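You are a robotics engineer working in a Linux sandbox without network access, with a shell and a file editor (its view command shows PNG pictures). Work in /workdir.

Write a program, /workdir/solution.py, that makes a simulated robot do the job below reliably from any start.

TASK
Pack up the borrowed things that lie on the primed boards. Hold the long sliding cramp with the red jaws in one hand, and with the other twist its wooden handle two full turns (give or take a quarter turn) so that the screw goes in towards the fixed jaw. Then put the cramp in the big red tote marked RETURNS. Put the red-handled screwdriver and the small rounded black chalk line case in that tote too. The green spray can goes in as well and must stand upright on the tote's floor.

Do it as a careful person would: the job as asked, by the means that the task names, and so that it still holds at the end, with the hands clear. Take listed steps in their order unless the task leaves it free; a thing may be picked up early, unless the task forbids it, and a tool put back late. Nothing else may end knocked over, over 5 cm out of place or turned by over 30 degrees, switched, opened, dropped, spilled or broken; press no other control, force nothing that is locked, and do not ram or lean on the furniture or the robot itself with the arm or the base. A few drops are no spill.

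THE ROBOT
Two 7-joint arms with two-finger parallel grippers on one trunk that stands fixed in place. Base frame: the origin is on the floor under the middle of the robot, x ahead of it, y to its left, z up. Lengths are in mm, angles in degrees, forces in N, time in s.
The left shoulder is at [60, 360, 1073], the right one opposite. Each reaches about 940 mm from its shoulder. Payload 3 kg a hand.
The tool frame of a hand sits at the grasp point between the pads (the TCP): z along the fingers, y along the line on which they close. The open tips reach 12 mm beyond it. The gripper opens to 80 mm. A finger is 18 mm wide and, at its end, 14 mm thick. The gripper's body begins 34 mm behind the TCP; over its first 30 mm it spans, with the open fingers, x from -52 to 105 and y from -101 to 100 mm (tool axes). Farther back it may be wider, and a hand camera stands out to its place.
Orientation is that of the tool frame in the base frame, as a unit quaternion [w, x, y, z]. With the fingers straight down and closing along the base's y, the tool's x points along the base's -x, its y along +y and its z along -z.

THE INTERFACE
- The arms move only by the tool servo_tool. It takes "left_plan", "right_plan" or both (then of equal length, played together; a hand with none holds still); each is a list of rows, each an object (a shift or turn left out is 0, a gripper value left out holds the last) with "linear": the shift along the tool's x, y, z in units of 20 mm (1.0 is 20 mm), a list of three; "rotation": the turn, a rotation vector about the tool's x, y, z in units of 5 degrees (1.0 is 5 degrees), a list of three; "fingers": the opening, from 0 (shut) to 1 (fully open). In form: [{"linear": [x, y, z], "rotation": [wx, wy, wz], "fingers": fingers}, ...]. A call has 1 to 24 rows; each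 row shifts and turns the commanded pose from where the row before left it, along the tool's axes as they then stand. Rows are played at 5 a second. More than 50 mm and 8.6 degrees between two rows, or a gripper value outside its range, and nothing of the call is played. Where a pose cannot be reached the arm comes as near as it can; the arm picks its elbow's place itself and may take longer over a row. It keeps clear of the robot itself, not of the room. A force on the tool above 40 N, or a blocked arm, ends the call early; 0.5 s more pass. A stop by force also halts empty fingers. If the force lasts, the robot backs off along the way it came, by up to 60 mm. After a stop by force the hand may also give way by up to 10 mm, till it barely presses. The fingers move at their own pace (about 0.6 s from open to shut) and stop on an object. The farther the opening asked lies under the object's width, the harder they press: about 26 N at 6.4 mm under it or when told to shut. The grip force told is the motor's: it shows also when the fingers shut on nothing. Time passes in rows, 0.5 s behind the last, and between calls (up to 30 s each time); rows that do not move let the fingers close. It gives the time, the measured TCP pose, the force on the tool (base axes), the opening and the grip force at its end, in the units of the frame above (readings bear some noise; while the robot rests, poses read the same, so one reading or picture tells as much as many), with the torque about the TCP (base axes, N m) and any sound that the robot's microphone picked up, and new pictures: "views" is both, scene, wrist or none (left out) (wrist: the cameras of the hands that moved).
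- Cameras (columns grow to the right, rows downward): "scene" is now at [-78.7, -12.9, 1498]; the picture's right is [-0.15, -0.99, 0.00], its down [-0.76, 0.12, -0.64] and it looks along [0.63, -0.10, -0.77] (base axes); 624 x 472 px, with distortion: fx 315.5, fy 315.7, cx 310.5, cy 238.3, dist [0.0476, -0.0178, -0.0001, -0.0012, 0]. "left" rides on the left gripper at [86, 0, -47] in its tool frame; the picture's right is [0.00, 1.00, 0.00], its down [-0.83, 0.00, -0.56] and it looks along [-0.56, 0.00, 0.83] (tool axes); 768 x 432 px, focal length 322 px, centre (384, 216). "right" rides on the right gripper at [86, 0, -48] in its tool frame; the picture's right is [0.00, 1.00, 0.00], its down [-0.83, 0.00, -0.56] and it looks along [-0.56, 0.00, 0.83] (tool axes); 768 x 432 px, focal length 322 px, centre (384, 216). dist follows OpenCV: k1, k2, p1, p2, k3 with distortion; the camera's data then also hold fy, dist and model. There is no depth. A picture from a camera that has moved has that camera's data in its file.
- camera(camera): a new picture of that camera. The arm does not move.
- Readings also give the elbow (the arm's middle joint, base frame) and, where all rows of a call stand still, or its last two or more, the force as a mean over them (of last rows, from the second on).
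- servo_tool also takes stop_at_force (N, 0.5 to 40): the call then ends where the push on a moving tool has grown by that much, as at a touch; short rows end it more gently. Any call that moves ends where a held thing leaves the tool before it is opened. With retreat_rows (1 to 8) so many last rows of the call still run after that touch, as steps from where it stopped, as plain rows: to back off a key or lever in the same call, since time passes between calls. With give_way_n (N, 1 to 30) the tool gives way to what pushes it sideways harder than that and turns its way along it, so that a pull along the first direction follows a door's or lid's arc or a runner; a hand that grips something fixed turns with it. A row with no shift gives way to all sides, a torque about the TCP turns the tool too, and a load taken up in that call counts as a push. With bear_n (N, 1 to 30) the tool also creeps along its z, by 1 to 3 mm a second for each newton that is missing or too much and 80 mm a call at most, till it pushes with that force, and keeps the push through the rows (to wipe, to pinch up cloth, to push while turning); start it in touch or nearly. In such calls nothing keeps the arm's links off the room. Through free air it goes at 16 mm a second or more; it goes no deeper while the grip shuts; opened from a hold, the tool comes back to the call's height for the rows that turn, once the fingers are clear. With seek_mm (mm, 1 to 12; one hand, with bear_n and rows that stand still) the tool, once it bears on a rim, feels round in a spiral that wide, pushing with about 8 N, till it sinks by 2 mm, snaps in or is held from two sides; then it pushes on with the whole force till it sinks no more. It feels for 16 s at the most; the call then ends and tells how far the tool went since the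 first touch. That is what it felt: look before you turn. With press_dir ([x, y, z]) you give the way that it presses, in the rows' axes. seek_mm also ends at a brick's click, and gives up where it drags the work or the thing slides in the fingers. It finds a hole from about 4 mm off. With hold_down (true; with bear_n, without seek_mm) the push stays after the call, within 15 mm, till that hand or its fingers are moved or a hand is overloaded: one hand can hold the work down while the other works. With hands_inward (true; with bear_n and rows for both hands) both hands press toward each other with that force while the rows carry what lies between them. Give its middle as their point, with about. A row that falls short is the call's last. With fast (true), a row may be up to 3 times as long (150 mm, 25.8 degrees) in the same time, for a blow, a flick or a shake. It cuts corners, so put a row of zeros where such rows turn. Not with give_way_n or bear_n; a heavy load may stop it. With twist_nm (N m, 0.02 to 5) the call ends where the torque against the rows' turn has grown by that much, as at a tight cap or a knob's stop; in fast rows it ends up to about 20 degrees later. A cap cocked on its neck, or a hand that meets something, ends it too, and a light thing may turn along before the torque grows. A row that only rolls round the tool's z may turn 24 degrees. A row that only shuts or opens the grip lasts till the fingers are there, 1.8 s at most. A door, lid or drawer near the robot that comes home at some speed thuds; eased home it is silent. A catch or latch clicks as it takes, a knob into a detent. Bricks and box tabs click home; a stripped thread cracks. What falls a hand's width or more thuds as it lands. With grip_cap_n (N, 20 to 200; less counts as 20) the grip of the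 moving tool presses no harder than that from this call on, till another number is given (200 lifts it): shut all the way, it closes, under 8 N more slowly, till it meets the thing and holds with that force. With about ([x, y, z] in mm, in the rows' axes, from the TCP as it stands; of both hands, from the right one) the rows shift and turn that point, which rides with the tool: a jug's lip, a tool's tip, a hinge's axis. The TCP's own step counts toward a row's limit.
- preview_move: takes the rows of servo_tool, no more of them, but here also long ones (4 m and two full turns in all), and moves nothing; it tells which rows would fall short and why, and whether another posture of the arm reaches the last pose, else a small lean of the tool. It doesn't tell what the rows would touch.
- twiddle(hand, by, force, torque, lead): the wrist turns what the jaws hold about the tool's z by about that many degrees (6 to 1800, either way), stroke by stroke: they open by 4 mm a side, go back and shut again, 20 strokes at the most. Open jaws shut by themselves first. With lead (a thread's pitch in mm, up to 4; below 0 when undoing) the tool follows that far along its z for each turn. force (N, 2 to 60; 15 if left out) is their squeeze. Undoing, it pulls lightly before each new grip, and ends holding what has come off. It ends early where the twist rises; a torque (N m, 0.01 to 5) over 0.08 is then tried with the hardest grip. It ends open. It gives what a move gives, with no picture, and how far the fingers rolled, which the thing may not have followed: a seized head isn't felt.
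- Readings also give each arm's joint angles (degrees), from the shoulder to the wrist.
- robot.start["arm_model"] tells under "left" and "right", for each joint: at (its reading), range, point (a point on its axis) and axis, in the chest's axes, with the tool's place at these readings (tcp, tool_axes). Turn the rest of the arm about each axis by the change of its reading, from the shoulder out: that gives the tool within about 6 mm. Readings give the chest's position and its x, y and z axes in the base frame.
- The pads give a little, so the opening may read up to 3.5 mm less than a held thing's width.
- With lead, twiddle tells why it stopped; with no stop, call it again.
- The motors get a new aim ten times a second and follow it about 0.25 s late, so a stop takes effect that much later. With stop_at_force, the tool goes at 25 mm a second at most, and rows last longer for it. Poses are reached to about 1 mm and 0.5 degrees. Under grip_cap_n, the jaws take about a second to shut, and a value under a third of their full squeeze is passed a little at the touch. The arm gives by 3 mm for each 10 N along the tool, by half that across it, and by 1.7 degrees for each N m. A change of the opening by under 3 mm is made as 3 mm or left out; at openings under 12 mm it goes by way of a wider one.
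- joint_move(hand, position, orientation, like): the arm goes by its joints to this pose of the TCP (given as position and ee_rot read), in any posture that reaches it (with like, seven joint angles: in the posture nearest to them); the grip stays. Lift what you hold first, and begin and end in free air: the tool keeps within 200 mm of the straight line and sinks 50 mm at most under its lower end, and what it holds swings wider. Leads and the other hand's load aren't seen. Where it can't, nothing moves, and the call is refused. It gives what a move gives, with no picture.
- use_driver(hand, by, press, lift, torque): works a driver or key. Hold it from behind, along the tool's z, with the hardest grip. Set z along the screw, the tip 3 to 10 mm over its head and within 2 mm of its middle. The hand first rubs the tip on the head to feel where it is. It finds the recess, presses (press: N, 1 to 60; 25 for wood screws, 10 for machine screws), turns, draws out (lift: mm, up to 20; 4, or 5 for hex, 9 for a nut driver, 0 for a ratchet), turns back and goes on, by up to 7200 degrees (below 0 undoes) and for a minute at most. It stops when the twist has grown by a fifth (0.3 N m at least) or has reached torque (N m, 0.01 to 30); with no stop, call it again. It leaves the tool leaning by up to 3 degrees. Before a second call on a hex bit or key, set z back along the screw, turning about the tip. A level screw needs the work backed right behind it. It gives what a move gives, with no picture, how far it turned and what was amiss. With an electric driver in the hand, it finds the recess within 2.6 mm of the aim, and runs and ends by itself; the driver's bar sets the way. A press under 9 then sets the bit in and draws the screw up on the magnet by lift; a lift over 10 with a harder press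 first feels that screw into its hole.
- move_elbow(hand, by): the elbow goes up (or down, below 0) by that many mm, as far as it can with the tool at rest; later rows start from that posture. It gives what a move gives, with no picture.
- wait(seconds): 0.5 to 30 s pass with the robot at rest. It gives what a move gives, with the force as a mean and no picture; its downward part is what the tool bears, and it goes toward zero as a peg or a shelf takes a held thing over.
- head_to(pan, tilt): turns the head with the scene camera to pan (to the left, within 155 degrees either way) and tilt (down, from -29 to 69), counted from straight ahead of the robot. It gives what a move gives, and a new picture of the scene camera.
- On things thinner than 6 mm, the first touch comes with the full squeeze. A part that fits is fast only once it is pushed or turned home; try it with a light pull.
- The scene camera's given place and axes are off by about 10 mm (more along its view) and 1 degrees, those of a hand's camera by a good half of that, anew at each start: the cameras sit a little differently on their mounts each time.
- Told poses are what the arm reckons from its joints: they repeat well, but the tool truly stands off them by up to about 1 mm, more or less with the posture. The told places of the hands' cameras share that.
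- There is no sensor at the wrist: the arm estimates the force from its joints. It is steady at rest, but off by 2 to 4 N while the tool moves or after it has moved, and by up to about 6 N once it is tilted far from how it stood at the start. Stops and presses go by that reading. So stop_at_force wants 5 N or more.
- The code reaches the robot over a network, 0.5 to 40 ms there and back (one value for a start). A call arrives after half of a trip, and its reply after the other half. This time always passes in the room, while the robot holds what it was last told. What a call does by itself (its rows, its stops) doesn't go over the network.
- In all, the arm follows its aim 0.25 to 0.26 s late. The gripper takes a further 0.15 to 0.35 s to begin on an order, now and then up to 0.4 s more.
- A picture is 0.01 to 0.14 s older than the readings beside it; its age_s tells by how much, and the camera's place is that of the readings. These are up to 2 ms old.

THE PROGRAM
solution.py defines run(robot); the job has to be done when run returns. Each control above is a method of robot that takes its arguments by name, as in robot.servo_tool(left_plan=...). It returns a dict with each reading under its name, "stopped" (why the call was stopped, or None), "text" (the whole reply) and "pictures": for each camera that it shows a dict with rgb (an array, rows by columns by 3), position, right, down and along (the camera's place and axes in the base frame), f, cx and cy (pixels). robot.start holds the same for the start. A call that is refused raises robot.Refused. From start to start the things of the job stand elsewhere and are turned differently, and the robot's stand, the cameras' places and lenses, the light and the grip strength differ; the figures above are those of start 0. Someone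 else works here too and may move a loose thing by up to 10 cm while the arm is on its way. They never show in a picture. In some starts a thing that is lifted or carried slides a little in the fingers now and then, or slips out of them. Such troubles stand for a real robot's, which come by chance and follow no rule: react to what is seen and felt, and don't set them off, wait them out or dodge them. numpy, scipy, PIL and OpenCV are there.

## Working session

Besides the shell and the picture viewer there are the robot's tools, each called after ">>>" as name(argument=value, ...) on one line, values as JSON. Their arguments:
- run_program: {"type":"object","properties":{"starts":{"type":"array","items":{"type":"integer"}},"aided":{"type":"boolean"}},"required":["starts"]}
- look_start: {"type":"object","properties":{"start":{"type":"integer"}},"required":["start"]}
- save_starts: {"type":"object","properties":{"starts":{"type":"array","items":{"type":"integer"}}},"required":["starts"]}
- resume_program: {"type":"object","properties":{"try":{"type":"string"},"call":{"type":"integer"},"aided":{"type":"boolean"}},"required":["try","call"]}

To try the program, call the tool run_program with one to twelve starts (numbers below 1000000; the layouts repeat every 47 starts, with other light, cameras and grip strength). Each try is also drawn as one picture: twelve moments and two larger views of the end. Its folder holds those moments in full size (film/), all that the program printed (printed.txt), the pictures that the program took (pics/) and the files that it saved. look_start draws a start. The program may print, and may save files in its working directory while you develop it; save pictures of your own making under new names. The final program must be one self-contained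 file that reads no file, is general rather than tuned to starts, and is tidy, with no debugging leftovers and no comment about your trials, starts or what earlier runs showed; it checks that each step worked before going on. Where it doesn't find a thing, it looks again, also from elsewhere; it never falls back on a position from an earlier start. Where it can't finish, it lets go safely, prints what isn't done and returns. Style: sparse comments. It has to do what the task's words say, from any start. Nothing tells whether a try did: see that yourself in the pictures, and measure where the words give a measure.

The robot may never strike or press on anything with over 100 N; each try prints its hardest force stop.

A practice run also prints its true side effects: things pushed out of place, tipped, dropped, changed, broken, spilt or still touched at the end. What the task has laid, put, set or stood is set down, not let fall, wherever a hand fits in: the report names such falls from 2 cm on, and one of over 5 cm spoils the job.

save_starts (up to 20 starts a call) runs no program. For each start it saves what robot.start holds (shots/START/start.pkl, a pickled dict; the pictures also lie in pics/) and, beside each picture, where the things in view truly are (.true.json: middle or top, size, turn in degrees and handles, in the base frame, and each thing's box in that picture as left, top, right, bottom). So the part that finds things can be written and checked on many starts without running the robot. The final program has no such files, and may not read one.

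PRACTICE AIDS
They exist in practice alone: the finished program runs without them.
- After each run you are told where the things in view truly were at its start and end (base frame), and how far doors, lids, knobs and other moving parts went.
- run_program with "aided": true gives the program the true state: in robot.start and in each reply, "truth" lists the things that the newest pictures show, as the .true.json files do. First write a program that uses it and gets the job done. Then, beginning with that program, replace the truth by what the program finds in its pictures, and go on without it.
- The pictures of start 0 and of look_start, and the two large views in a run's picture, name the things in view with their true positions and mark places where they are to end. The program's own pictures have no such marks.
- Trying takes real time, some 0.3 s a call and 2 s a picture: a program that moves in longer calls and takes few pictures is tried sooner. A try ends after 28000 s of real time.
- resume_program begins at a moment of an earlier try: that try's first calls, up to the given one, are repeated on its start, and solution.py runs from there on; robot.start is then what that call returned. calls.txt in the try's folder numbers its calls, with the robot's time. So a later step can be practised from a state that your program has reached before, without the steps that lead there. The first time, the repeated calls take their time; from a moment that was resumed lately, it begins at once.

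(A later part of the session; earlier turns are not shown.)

>>> run_program(starts=[246,247,248,249,250,251,252,253,254,255,280,291])

```text
start 246: the program ran to its end; ended at 529 s after 279 calls; force stops 0; side effects: none; picture: runs/041_start246/film.png
truly, at the start (base frame, mm): sliding cramp middle [365.0, 67.0, 823.0], turned 120.0 degrees; sliding cramp handle middle [325.0, 195.0, 823.0], turned to 0.0 degrees (shut 0.0, open 2880.0); returns tote middle [680.0, -310.0, 912.0], turned -90.0 degrees; screwdriver middle [690.0, 100.0, 825.0], turned 90.0 degrees; black chalk line middle [874.0, 12.0, 834.0], turned 69.0 degrees; primer spray can middle [759.0, 149.0, 902.0], turned 101.0 degrees; tote top [680.0, -310.0, 816.0], turned -90.0 degrees; sliding cramp pad middle [366.0, 122.0, 823.0], slid to 0.0 (shut 0.0, open 16.0)
truly, at the end (base frame, mm): sliding cramp middle [663.0, -311.0, 870.0], turned -144.0 degrees; sliding cramp handle middle [548.0, -359.0, 896.0], turned to 727.7 degrees (shut 0.0, open 2880.0); returns tote middle [681.0, -311.0, 912.0], turned -90.0 degrees; screwdriver middle [720.0, -384.0, 828.0], turned -154.0 degrees; black chalk line middle [724.0, -226.0, 838.0], turned 129.0 degrees; primer spray can middle [624.0, -231.0, 906.0], turned 74.0 degrees; tote top [681.0, -311.0, 816.0], turned -90.0 degrees
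truly, parts that move: sliding cramp handle turns from 0 (shut) to 2880 (open) degrees: 0 at the start, 0 to 727.7 on the way, 727.7 at the end; sliding cramp pad slides from 0 (shut) to 16 (open) mm: 0 at the start, 0 to 4 on the way, 4 at the end; sliding cramp jaw slides from 0 (shut) to 205 (open) mm: 0 at the start, 0 to 1.5 on the way, 1.5 at the end

start 247: the program ran to its end; ended at 702 s after 370 calls; force stops 1, the hardest at 40 N; side effects: none; picture: runs/041_start247/film.png
truly, at the start (base frame, mm): sliding cramp middle [400.0, 121.0, 821.0], turned -90.0 degrees; sliding cramp handle middle [372.0, -10.0, 826.0], turned to 0.0 degrees (shut 0.0, open 2880.0); returns tote middle [680.0, -260.0, 912.0], turned -90.0 degrees; screwdriver middle [581.0, 74.0, 824.0], turned -51.0 degrees; black chalk line middle [736.0, 221.0, 834.0], turned 139.0 degrees; primer spray can middle [990.0, 180.0, 902.0], turned 60.0 degrees; tote top [680.0, -260.0, 816.0], turned -90.0 degrees
truly, at the end (base frame, mm): sliding cramp middle [663.0, -259.0, 870.0], turned -144.0 degrees; sliding cramp handle middle [551.0, -307.0, 896.0], turned to 701.6 degrees (shut 0.0, open 2880.0); returns tote middle [681.0, -259.0, 912.0], turned -90.0 degrees; screwdriver middle [722.0, -327.0, 828.0], turned -154.0 degrees; black chalk line middle [687.0, -183.0, 838.0], turned 89.0 degrees; primer spray can middle [565.0, -219.0, 906.0], turned 69.0 degrees; tote top [681.0, -259.0, 816.0], turned -90.0 degrees
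truly, parts that move: sliding cramp handle turns from 0 (shut) to 2880 (open) degrees: 0 at the start, 0 to 701.6 on the way, 701.6 at the end; sliding cramp jaw slides from 0 (shut) to 205 (open) mm: -0 at the start, -0 to 5.1 on the way, 5.1 at the end; sliding cramp pad slides from 0 (shut) to 16 (open) mm: 0 at the start, 0 to 3.9 on the way, 3.9 at the end
Setback: the cramp slipped out of the fingers.
Setback: the screwdriver is not where it was expected.

start 248: the program ran to its end; ended at 527 s after 293 calls; force stops 0; side effects: none; picture: runs/041_start248/film.png
truly, at the start (base frame, mm): sliding cramp middle [400.0, 271.0, 821.0], turned -90.0 degrees; sliding cramp handle middle [372.0, 140.0, 826.0], turned to 0.0 degrees (shut 0.0, open 2880.0); returns tote middle [680.0, -110.0, 912.0], turned -90.0 degrees; screwdriver middle [561.0, 229.0, 824.0], turned -142.0 degrees; black chalk line middle [818.0, 252.0, 834.0], turned -115.0 degrees; primer spray can middle [950.0, 201.0, 902.0], turned -42.0 degrees; tote top [680.0, -110.0, 816.0], turned -90.0 degrees; sliding cramp jaw middle [400.0, 210.0, 823.0], slid to -0.0 (shut 0.0, open 205.0)
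truly, at the end (base frame, mm): sliding cramp middle [658.0, -112.0, 870.0], turned -145.0 degrees; sliding cramp handle middle [542.0, -161.0, 896.0], turned to 728.4 degrees (shut 0.0, open 2880.0); returns tote middle [675.0, -112.0, 912.0], turned -90.0 degrees; screwdriver middle [671.0, -101.0, 866.0], turned -103.0 degrees; black chalk line middle [734.0, -159.0, 838.0], turned 133.0 degrees; primer spray can middle [697.0, -222.0, 906.0], turned -88.0 degrees; tote top [675.0, -112.0, 816.0], turned -90.0 degrees
truly, parts that move: sliding cramp handle turns from 0 (shut) to 2880 (open) degrees: 0 at the start, 0 to 728.4 on the way, 728.4 at the end; sliding cramp jaw slides from 0 (shut) to 205 (open) mm: -0 at the start, -0 to 1.4 on the way, 1.4 at the end; sliding cramp pad slides from 0 (shut) to 16 (open) mm: 0 at the start, 0 to 4 on the way, 4 at the end

start 249: the program ran to its end; ended at 464 s after 241 calls; force stops 0; side effects: none; picture: runs/041_start249/film.png
truly, at the start (base frame, mm): sliding cramp middle [400.0, 121.0, 821.0], turned -90.0 degrees; sliding cramp handle middle [372.0, -10.0, 826.0], turned to 0.0 degrees (shut 0.0, open 2880.0); returns tote middle [680.0, -260.0, 912.0], turned -90.0 degrees; screwdriver middle [612.0, 201.0, 824.0], turned -43.0 degrees; black chalk line middle [546.0, 49.0, 834.0], turned 82.0 degrees; primer spray can middle [849.0, 109.0, 902.0], turned 46.0 degrees; tote top [680.0, -260.0, 816.0], turned -90.0 degrees
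truly, at the end (base frame, mm): sliding cramp middle [663.0, -260.0, 870.0], turned -145.0 degrees; sliding cramp handle middle [547.0, -308.0, 896.0], turned to 727.4 degrees (shut 0.0, open 2880.0); returns tote middle [680.0, -260.0, 912.0], turned -90.0 degrees; screwdriver middle [759.0, -222.0, 856.0], turned -38.0 degrees; black chalk line middle [731.0, -339.0, 838.0], turned -69.0 degrees; primer spray can middle [564.0, -219.0, 906.0], turned 68.0 degrees; tote top [680.0, -260.0, 816.0], turned -90.0 degrees
truly, parts that move: sliding cramp handle turns from 0 (shut) to 2880 (open) degrees: 0 at the start, 0 to 727.4 on the way, 727.4 at the end; sliding cramp jaw slides from 0 (shut) to 205 (open) mm: -0 at the start, -0 to 1.4 on the way, 1.4 at the end; sliding cramp pad slides from 0 (shut) to 16 (open) mm: 0 at the start, 0 to 4 on the way, 4 at the end
Setback: the spray can slipped out of the fingers.

start 250: the program ran to its end; ended at 482 s after 255 calls; force stops 0; side effects: none; picture: runs/041_start250/film.png
truly, at the start (base frame, mm): sliding cramp middle [400.0, 221.0, 821.0], turned -90.0 degrees; sliding cramp handle middle [372.0, 91.0, 826.0], turned to 0.0 degrees (shut 0.0, open 2880.0); returns tote middle [680.0, -160.0, 912.0], turned -90.0 degrees; screwdriver middle [504.0, 284.0, 824.0], turned -75.0 degrees; black chalk line middle [628.0, 115.0, 834.0], turned -118.0 degrees; primer spray can middle [760.0, 101.0, 902.0], turned 86.0 degrees; tote top [680.0, -160.0, 816.0], turned -90.0 degrees
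truly, at the end (base frame, mm): sliding cramp middle [701.0, -157.0, 870.0], turned 36.0 degrees; sliding cramp handle middle [817.0, -109.0, 896.0], turned to 729.7 degrees (shut 0.0, open 2880.0); returns tote middle [684.0, -158.0, 912.0], turned -90.0 degrees; screwdriver middle [711.0, -182.0, 862.0], turned 111.0 degrees; black chalk line middle [578.0, -78.0, 838.0], turned 52.0 degrees; primer spray can middle [628.0, -115.0, 906.0], turned 37.0 degrees; tote top [684.0, -158.0, 816.0], turned -90.0 degrees
truly, parts that move: sliding cramp handle turns from 0 (shut) to 2880 (open) degrees: 0 at the start, 0 to 729.7 on the way, 729.7 at the end; sliding cramp jaw slides from 0 (shut) to 205 (open) mm: -0 at the start, -0 to 1.6 on the way, 1.6 at the end; sliding cramp pad slides from 0 (shut) to 16 (open) mm: 0 at the start, 0 to 4.1 on the way, 4.1 at the end

start 251: the program ran to its end; ended at 446 s after 229 calls; force stops 0; side effects: none; picture: runs/041_start251/film.png
truly, at the start (base frame, mm): sliding cramp middle [379.0, 196.0, 823.0], turned 40.0 degrees; sliding cramp handle middle [496.0, 259.0, 823.0], turned to 0.0 degrees (shut 0.0, open 2880.0); returns tote middle [680.0, -210.0, 912.0], turned -90.0 degrees; screwdriver middle [717.0, 285.0, 825.0], turned 161.0 degrees; black chalk line middle [712.0, 163.0, 834.0], turned -119.0 degrees; primer spray can middle [847.0, 154.0, 902.0], turned 156.0 degrees; tote top [680.0, -210.0, 816.0], turned -90.0 degrees; sliding cramp jaw middle [425.0, 235.0, 823.0], slid to 0.0 (shut 0.0, open 205.0); sliding cramp pad middle [432.0, 205.0, 823.0], slid to 0.0 (shut 0.0, open 16.0)
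truly, at the end (base frame, mm): sliding cramp middle [660.0, -210.0, 870.0], turned -145.0 degrees; sliding cramp handle middle [544.0, -258.0, 896.0], turned to 717.2 degrees (shut 0.0, open 2880.0); returns tote middle [678.0, -210.0, 912.0], turned -90.0 degrees; screwdriver middle [720.0, -247.0, 865.0], turned -178.0 degrees; black chalk line middle [701.0, -131.0, 838.0], turned 106.0 degrees; primer spray can middle [651.0, -162.0, 906.0], turned 106.0 degrees; tote top [678.0, -210.0, 816.0], turned -90.0 degrees
truly, parts that move: sliding cramp handle turns from 0 (shut) to 2880 (open) degrees: 0 at the start, 0 to 717.2 on the way, 717.2 at the end; sliding cramp jaw slides from 0 (shut) to 205 (open) mm: 0 at the start, 0 to 1.5 on the way, 1.5 at the end; sliding cramp pad slides from 0 (shut) to 16 (open) mm: 0 at the start, 0 to 4 on the way, 4 at the end

start 252: the program ran to its end; ended at 536 s after 291 calls; force stops 0; side effects: none; picture: runs/041_start252/film.png
truly, at the start (base frame, mm): sliding cramp middle [418.0, 211.0, 823.0], turned -54.0 degrees; sliding cramp handle middle [471.0, 89.0, 823.0], turned to 0.0 degrees (shut 0.0, open 2880.0); returns tote middle [730.0, -160.0, 912.0], turned -90.0 degrees; screwdriver middle [642.0, 261.0, 825.0], turned -81.0 degrees; black chalk line middle [836.0, 97.0, 834.0], turned 150.0 degrees; primer spray can middle [785.0, 237.0, 902.0], turned -34.0 degrees; tote top [730.0, -160.0, 816.0], turned -90.0 degrees
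truly, at the end (base frame, mm): sliding cramp middle [750.0, -159.0, 870.0], turned 36.0 degrees; sliding cramp handle middle [865.0, -111.0, 896.0], turned to 728.0 degrees (shut 0.0, open 2880.0); returns tote middle [732.0, -160.0, 912.0], turned -90.0 degrees; screwdriver middle [755.0, -177.0, 863.0], turned 121.0 degrees; black chalk line middle [697.0, -240.0, 838.0], turned 84.0 degrees; primer spray can middle [679.0, -115.0, 906.0], turned -81.0 degrees; tote top [732.0, -160.0, 816.0], turned -90.0 degrees
truly, parts that move: sliding cramp handle turns from 0 (shut) to 2880 (open) degrees: 0 at the start, 0 to 728 on the way, 728 at the end; sliding cramp jaw slides from 0 (shut) to 205 (open) mm: 0 at the start, 0 to 1.4 on the way, 1.4 at the end; sliding cramp pad slides from 0 (shut) to 16 (open) mm: 0 at the start, 0 to 4 on the way, 4 at the end

start 253: the program ran to its end; ended at 389 s after 204 calls; force stops 0; side effects: none; picture: runs/041_start253/film.png
truly, at the start (base frame, mm): sliding cramp middle [400.0, 121.0, 821.0], turned -90.0 degrees; sliding cramp handle middle [372.0, -9.0, 826.0], turned to 0.0 degrees (shut 0.0, open 2880.0); returns tote middle [680.0, -260.0, 912.0], turned -90.0 degrees; screwdriver middle [619.0, 179.0, 824.0], turned -86.0 degrees; black chalk line middle [677.0, -2.0, 834.0], turned 63.0 degrees; primer spray can middle [823.0, 141.0, 902.0], turned -88.0 degrees; tote top [680.0, -260.0, 816.0], turned -90.0 degrees
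truly, at the end (base frame, mm): sliding cramp middle [661.0, -259.0, 870.0], turned -144.0 degrees; sliding cramp handle middle [545.0, -308.0, 896.0], turned to 720.1 degrees (shut 0.0, open 2880.0); returns tote middle [678.0, -259.0, 912.0], turned -90.0 degrees; screwdriver middle [726.0, -321.0, 828.0], turned -155.0 degrees; black chalk line middle [691.0, -179.0, 838.0], turned 72.0 degrees; primer spray can middle [556.0, -218.0, 906.0], turned -114.0 degrees; tote top [678.0, -259.0, 816.0], turned -90.0 degrees
truly, parts that move: sliding cramp handle turns from 0 (shut) to 2880 (open) degrees: 0 at the start, 0 to 720.1 on the way, 720.1 at the end; sliding cramp jaw slides from 0 (shut) to 205 (open) mm: -0 at the start, -0 to 1.3 on the way, 1.3 at the end; sliding cramp pad slides from 0 (shut) to 16 (open) mm: 0 at the start, 0 to 4 on the way, 4 at the end

start 254: the program ran to its end; ended at 667 s after 364 calls; force stops 0; side effects: none; picture: runs/041_start254/film.png
truly, at the start (base frame, mm): sliding cramp middle [379.0, 118.0, 821.0], turned -102.0 degrees; sliding cramp handle middle [324.0, -4.0, 826.0], turned to 0.0 degrees (shut 0.0, open 2880.0); returns tote middle [680.0, -260.0, 912.0], turned -90.0 degrees; screwdriver middle [555.0, 83.0, 824.0], turned -90.0 degrees; black chalk line middle [826.0, 145.0, 834.0], turned -155.0 degrees; primer spray can middle [611.0, 120.0, 902.0], turned -81.0 degrees; tote top [680.0, -260.0, 816.0], turned -90.0 degrees
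truly, at the end (base frame, mm): sliding cramp middle [668.0, -267.0, 873.0], turned -145.0 degrees; sliding cramp handle middle [551.0, -315.0, 888.0], turned to 733.4 degrees (shut 0.0, open 2880.0); returns tote middle [686.0, -267.0, 912.0], turned -91.0 degrees; screwdriver middle [722.0, -324.0, 828.0], turned -156.0 degrees; black chalk line middle [735.0, -189.0, 838.0], turned -64.0 degrees; primer spray can middle [649.0, -187.0, 906.0], turned -102.0 degrees; tote top [686.0, -267.0, 816.0], turned -91.0 degrees
truly, parts that move: sliding cramp handle turns from 0 (shut) to 2880 (open) degrees: 0 at the start, 0 to 733.4 on the way, 733.4 at the end; sliding cramp jaw slides from 0 (shut) to 205 (open) mm: -0 at the start, -0 to 2.3 on the way, 2.3 at the end; sliding cramp pad slides from 0 (shut) to 16 (open) mm: 0 at the start, 0 to 4.1 on the way, 4.1 at the end
Setback: the spray can met something on its way down.
Setback: the spray can met something on its way down.
Setback: the chalk line is no longer where it was.
Setback: the chalk line slipped out of the fingers.

start 255: the program ran to its end; ended at 665 s after 371 calls; force stops 0; side effects: none; picture: runs/041_start255/film.png
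truly, at the start (base frame, mm): sliding cramp middle [400.0, 121.0, 821.0], turned -90.0 degrees; sliding cramp handle middle [372.0, -10.0, 826.0], turned to 0.0 degrees (shut 0.0, open 2880.0); returns tote middle [680.0, -260.0, 912.0], turned -90.0 degrees; screwdriver middle [647.0, 153.0, 824.0], turned 152.0 degrees; black chalk line middle [904.0, 63.0, 834.0], turned 84.0 degrees; primer spray can middle [990.0, 30.0, 902.0], turned -141.0 degrees; tote top [680.0, -260.0, 816.0], turned -90.0 degrees
truly, at the end (base frame, mm): sliding cramp middle [664.0, -261.0, 874.0], turned -145.0 degrees; sliding cramp handle middle [549.0, -309.0, 903.0], turned to 729.2 degrees (shut 0.0, open 2880.0); returns tote middle [682.0, -260.0, 912.0], turned -90.0 degrees; screwdriver middle [726.0, -242.0, 866.0], turned -76.0 degrees; black chalk line middle [614.0, -151.0, 838.0], turned 118.0 degrees; primer spray can middle [990.0, 30.0, 902.0], turned -141.0 degrees
truly, parts that move: sliding cramp handle turns from 0 (shut) to 2880 (open) degrees: 0 at the start, 0 to 729.2 on the way, 729.2 at the end; sliding cramp pad slides from 0 (shut) to 16 (open) mm: 0 at the start, 0 to 4.1 on the way, 4.1 at the end; sliding cramp jaw slides from 0 (shut) to 205 (open) mm: -0 at the start, -0 to 1.5 on the way, 1.5 at the end
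Setback: the chalk line is no longer where it was.
Not done: the spray can is not packed as asked.

start 280: the program ran to its end; ended at 387 s after 209 calls; force stops 0; side effects: none; picture: runs/041_start280/film.png
truly, at the start (base frame, mm): sliding cramp middle [400.0, 171.0, 821.0], turned -90.0 degrees; sliding cramp handle middle [372.0, 40.0, 826.0], turned to 0.0 degrees (shut 0.0, open 2880.0); returns tote middle [680.0, -210.0, 912.0], turned -90.0 degrees; screwdriver middle [598.0, 233.0, 824.0], turned 143.0 degrees; black chalk line middle [645.0, 95.0, 834.0], turned 166.0 degrees; primer spray can middle [806.0, 238.0, 902.0], turned -10.0 degrees; tote top [680.0, -210.0, 816.0], turned -90.0 degrees
truly, at the end (base frame, mm): sliding cramp middle [661.0, -212.0, 871.0], turned -144.0 degrees; sliding cramp handle middle [545.0, -260.0, 897.0], turned to 720.7 degrees (shut 0.0, open 2880.0); returns tote middle [678.0, -211.0, 912.0], turned -90.0 degrees; screwdriver middle [732.0, -265.0, 828.0], turned -158.0 degrees; black chalk line middle [733.0, -128.0, 838.0], turned 114.0 degrees; primer spray can middle [670.0, -162.0, 906.0], turned -56.0 degrees; tote top [678.0, -211.0, 816.0], turned -90.0 degrees
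truly, parts that move: sliding cramp handle turns from 0 (shut) to 2880 (open) degrees: 0 at the start, 0 to 720.7 on the way, 720.7 at the end; sliding cramp jaw slides from 0 (shut) to 205 (open) mm: -0 at the start, -0 to 1.5 on the way, 1.5 at the end; sliding cramp pad slides from 0 (shut) to 16 (open) mm: 0 at the start, 0 to 4 on the way, 4 at the end

start 291: the program ran to its end; ended at 457 s after 253 calls; force stops 0; side effects: none; picture: runs/041_start291/film.png
truly, at the start (base frame, mm): sliding cramp middle [400.0, 171.0, 821.0], turned -90.0 degrees; sliding cramp handle middle [372.0, 40.0, 826.0], turned to 0.0 degrees (shut 0.0, open 2880.0); returns tote middle [680.0, -210.0, 912.0], turned -90.0 degrees; screwdriver middle [659.0, 239.0, 824.0], turned 67.0 degrees; black chalk line middle [833.0, 66.0, 834.0], turned -154.0 degrees; primer spray can middle [758.0, 207.0, 902.0], turned 79.0 degrees; tote top [680.0, -210.0, 816.0], turned -90.0 degrees
truly, at the end (base frame, mm): sliding cramp middle [660.0, -211.0, 870.0], turned -144.0 degrees; sliding cramp handle middle [544.0, -260.0, 896.0], turned to 727.5 degrees (shut 0.0, open 2880.0); returns tote middle [678.0, -211.0, 912.0], turned -90.0 degrees; screwdriver middle [716.0, -277.0, 828.0], turned -157.0 degrees; black chalk line middle [730.0, -120.0, 838.0], turned -57.0 degrees; primer spray can middle [603.0, -129.0, 906.0], turned 126.0 degrees; tote top [678.0, -211.0, 816.0], turned -90.0 degrees
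truly, parts that move: sliding cramp handle turns from 0 (shut) to 2880 (open) degrees: 0 at the start, 0 to 727.6 on the way, 727.5 at the end; sliding cramp jaw slides from 0 (shut) to 205 (open) mm: -0 at the start, -0 to 1.3 on the way, 1.3 at the end; sliding cramp pad slides from 0 (shut) to 16 (open) mm: 0 at the start, 0 to 4 on the way, 4 at the end
```

```bash
cd /workdir; ls; ls runs | tail -20; cmp solution.py sol_041.py && echo same; ls runs/041_start255; cat runs/041_start255/printed.txt; wc -l runs/041_start255/calls.txt
```

```text
__pycache__
dev
env.sh
mk.sh
pics
runs
shots
sol_034.py
sol_041.py
solution.py
src
src_bak1
src_bak2
src_bak3
src_bak4
src_bak5
src_bak6
src_bak7
src_bak8
start0
tab.py
040_start237
040_start238
040_start239
040_start241
040_start242
040_start243
040_start244
040_start245
041_start246
041_start247
041_start248
041_start249
041_start250
041_start251
041_start252
041_start253
041_start254
041_start255
041_start280
041_start291
same
calls.txt
film
film.png
pics
printed.txt
solution.py
Setback: the chalk line is no longer where it was.
Not done: the spray can is not packed as asked.
371 runs/041_start255/calls.txt
```

View /workdir/runs/041_start255/film.png

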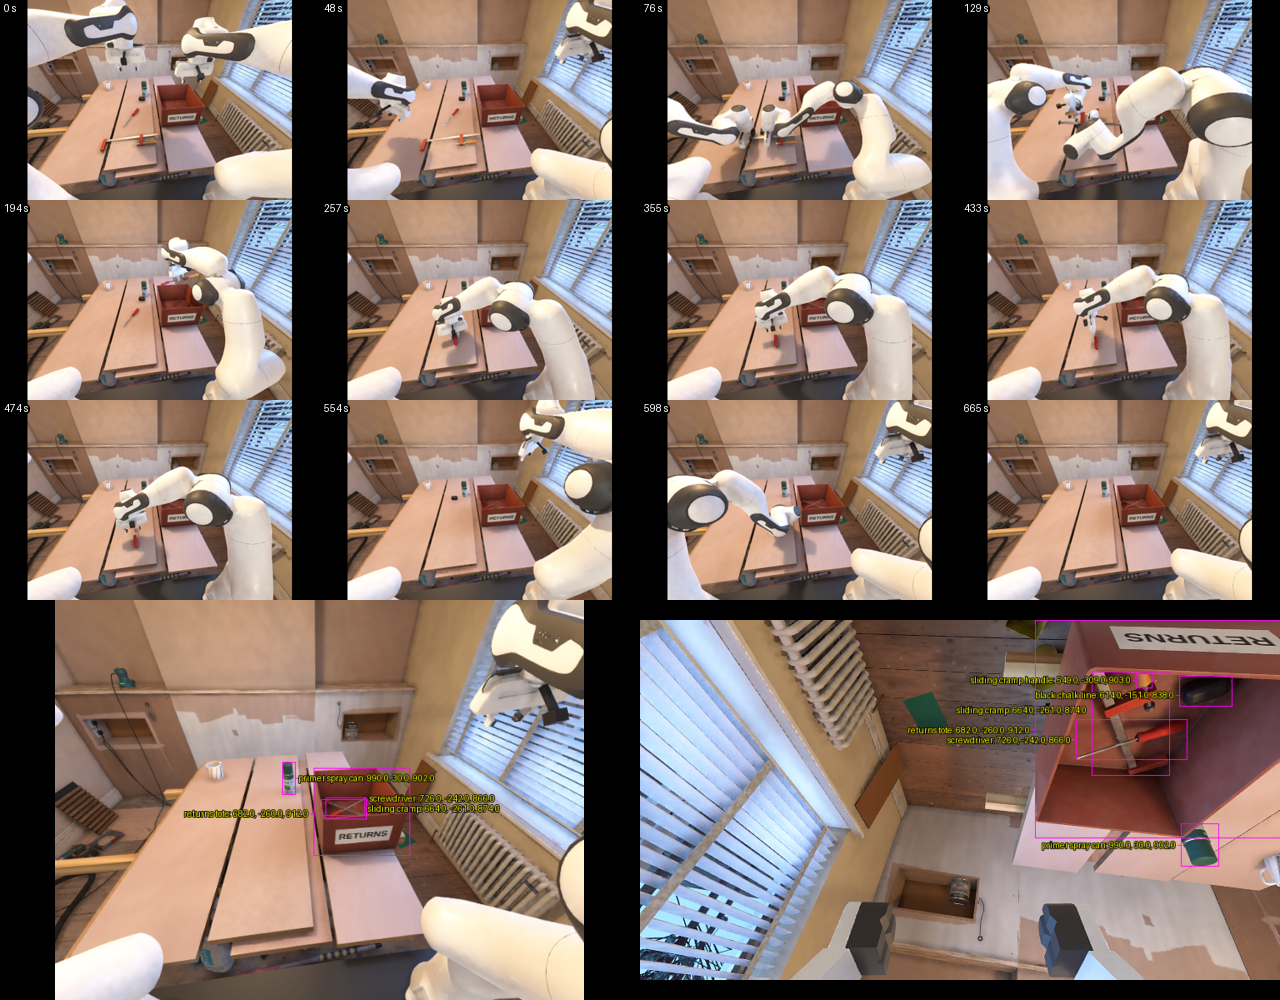

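View /workdir/runs/041_start254/film.png

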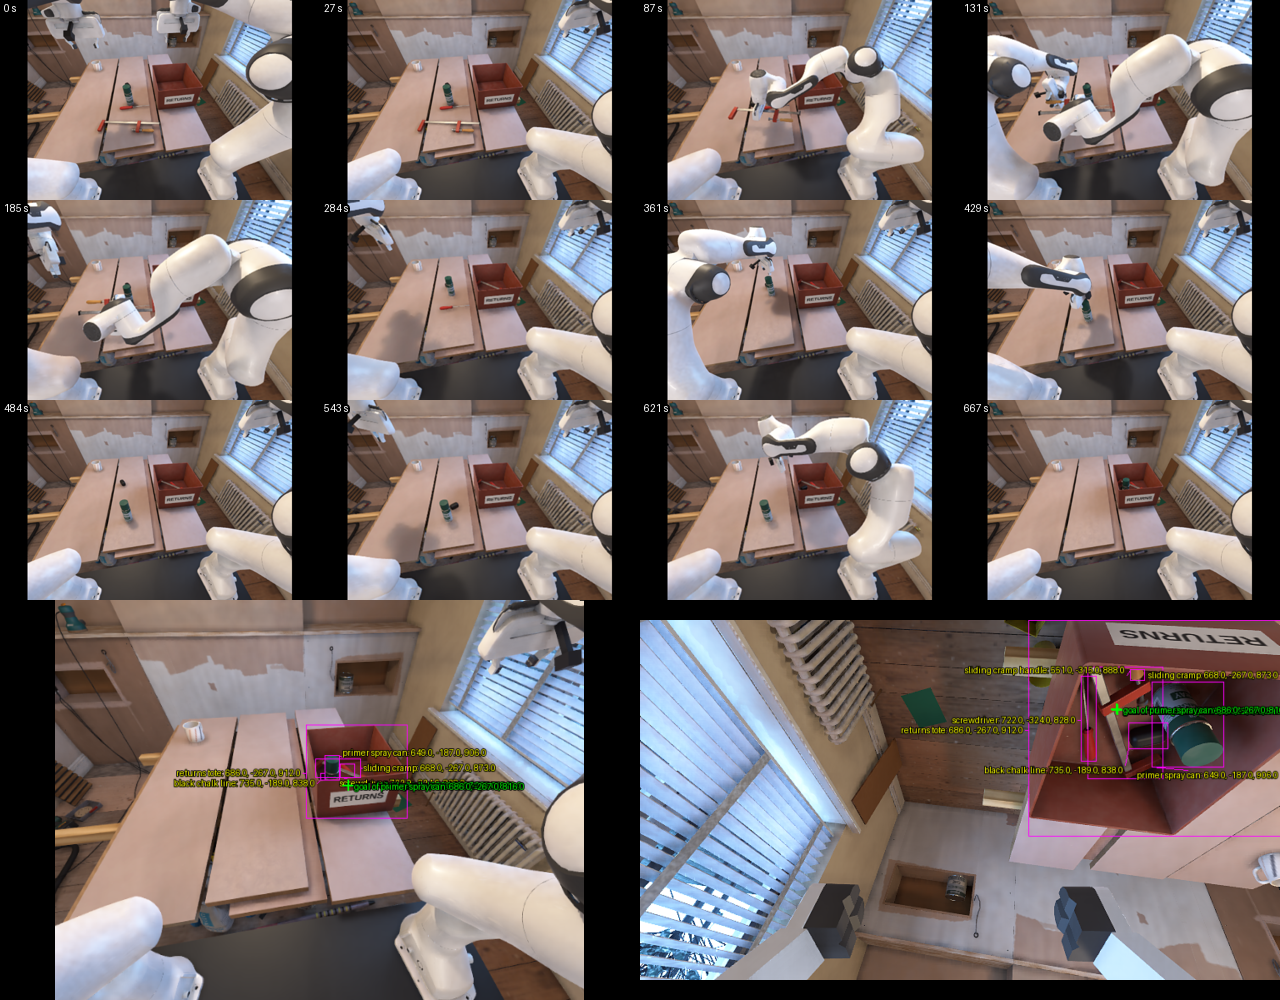

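```bash
cd /workdir; for d in runs/041_*; do echo "== $d"; cat $d/printed.txt; cmp $d/solution.py solution.py; done; grep -n "open(\|np.load\|pickle\|imread\|truth\|imwrite" solution.py; grep -n "#" solution.py | head -40; grep -n -A45 "def out_of_reach" solution.py
```

```text
== runs/041_start246
== runs/041_start247
Setback: the cramp slipped out of the fingers.
Setback: the screwdriver is not where it was expected.
== runs/041_start248
== runs/041_start249
Setback: the spray can slipped out of the fingers.
== runs/041_start250
== runs/041_start251
== runs/041_start252
== runs/041_start253
== runs/041_start254
Setback: the spray can met something on its way down.
Setback: the spray can met something on its way down.
Setback: the chalk line is no longer where it was.
Setback: the chalk line slipped out of the fingers.
== runs/041_start255
Setback: the chalk line is no longer where it was.
Not done: the spray can is not packed as asked.
== runs/041_start280
== runs/041_start291
36:# ---------------------------------------------------------------- geometry
139:# ---------------------------------------------------------------- the things
141:# Where fingers may close. The hand may tilt about the line of closing, or lean along it.
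179:    stances = [(np.eye(4), range(0, 360, 10))]  # how it may lie, and the headings to try
180:    spread = (7, 7, 2, 1, 1, 7)  # of a first guess: shifts, then turns
181:    tumbled = (8, 8, 8, 6, 6, 8)  # of a guess after it may have fallen
182:    seating = (5, 5, 0.5, 0.3, 0.3, 4)  # of a pose that lies flat on the boards
183:    slants = (0,), (0,)  # the pitches and rolls at which it may be set down
184:    cruise = 35  # how high it is carried over the boards
185:    slender = True  # so that it may lean on something
186:    axis = np.zeros(3)  # about which it is round
190:        self.labels = [part for part in parts if part.colour == 'pale']  # too faint to measure by
195:        self.pose, self.sunk = None, 0  # how much higher a hand has to come from, as for a thing in the tote
255:    HOLD = (-36, 30)  # on the bar, beside the point of balance
256:    ENDS = ((-189.5, 160), (204, -210))  # along x: an end of the bare bar, and what stays down when that is lifted
314:    slants = (0, 4, 8, 12, 16, 20, 22, 24), (0, -12, 12)  # its shaft may have to rest on the cramp
404:# ---------------------------------------------------------------- seeing
407:Fit = namedtuple('Fit', 'poses covariance seen match')  # how many whole outlines showed, and what share matched
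458:        red = r - g - 0.65 * yellow  # the same in daylight and lamplight
745:# ---------------------------------------------------------------- the arms
751:# Back along the forearm from the wrist, aside, radius.
769:        self.low[[3, 5]] = 24, 20  # neither past full stretch nor folded onto the forearm
918:# ---------------------------------------------------------------- planning
920:Grip = namedtuple('Grip', 'thing pose width')  # pose: the tool in the thing's frame
925:SWING = np.array([50, 40, 50, 50, 70, 70, 120])  # the most that the joints turn in one move
927:MARGIN = 4  # the least clearance of a plan
928:APART = (0, 0, 0, 10)  # and what the arms keep from each other on top of it
1094:        if thing.sunk:  # there is little room between the tote's walls
1263:# ---------------------------------------------------------------- the job
1266:PATIENCE = 36  # with one thing, in steps; an impasse counts as several
1267:CLEAR = 1080  # the height at which an empty hand is above everything on the boards
1268:IN_HAND = (3, 1, 4, 1.5, 3, 1)  # how far a held thing may have slid and turned
1283:    # -- moving about
1297:            boxes.append((shift(750, 0, BOARD), (400, 900, 210)))  # whatever may stand on the boards
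1355:    # -- looking
1435:    # -- taking and setting down
1520:            return  # the load sits otherwise than was planned for
1677:    # -- the cramp
1811:            self.regrips += 1  # the bar has slid to the finger tips
1839:    # -- the whole
1608:    def out_of_reach(self, thing):
1609-        """While the cramp is at hand to draw it nearer, this includes what the arms only just get to."""
1610-        if thing not in self.todo() or thing.pose is None or thing.sunk:
1611-            return False
1612-        pick = best(plan for hand in HANDS for plan in pick_plans(self.space(hand, *self.items, other=None), thing))
1613-        return not pick or pick.merit < -0.25 and self.cramp in self.todo()
1614-
1615-    def rake(self, thing, tool):
1616-        """Draws the thing nearer with the tool, or first makes room for that; tells whether either was possible."""
1617-        if tool.pose is None:
1618-            return False
1619-        find_way = partial(self.find_way, tool, partial(self.plan_rake, thing), tool.rake_sites())
1620-        way = find_way()
1621-        if not way:
1622-            return self.make_room(find_way, thing, tool)
1623-        rig, hand, path = self.rig, way[0], self.carry(*self.take(*way))
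1624-        (rig.line(hand, *path[:3], step=5, stop_at_force=8)
1625-         or rig.line(hand, *path[3:-1], step=5, stop_at_force=14))
1626-        rig.line(hand, shift(z=path[-1, 2, 3] - path[-2, 2, 3]) @ rig.tool(hand), step=15)
1627-        self.check_hold(hand)
1628-        self.in_doubt = True
1629-        return True
1630-
1631-    def bring_nearer(self, thing):
1632-        """With the cramp's jaw while that is at hand, later with the screwdriver; tells whether a step was made."""
1633-        if self.cramp in self.todo():
1634-            return self.rake(thing, self.cramp)
1635-        if self.driver.pose is None:
1636-            raise Impasse(f'the {thing.name} is out of reach')
1637-        if not self.rake(thing, self.driver):
1638-            self.patience[thing] -= 5
1639-            self.move(self.driver, partial(self.plan_to_board, toward=10))
1640-        return True
1641-
1642-    def make_room(self, find_way, *spared):
1643-        """Sets aside the thing without which a way would be found; tells whether there was one."""
1644-        for other in reversed(self.lying()[1:]):
1645-            if other in spared or other.pose is None:
1646-                continue
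1647-            pose, other.pose = other.pose, None
1648-            way, other.pose = find_way(), pose
1649-            if way:
1650-                arm, pick, onward = self.rig.arms[way[0]], *way[1:]
1651-                swept = np.vstack([*arm.balls(pick.q, np.vstack([PALM, finger_balls(80)])),
1652-                                   *arm.balls(onward.q, np.vstack([PALM, load_of(pick.grip)]))])
1653-                swept = swept[swept[:, 2] - swept[:, 3] < BOARD + 2 * other.height + 25] + APART
```

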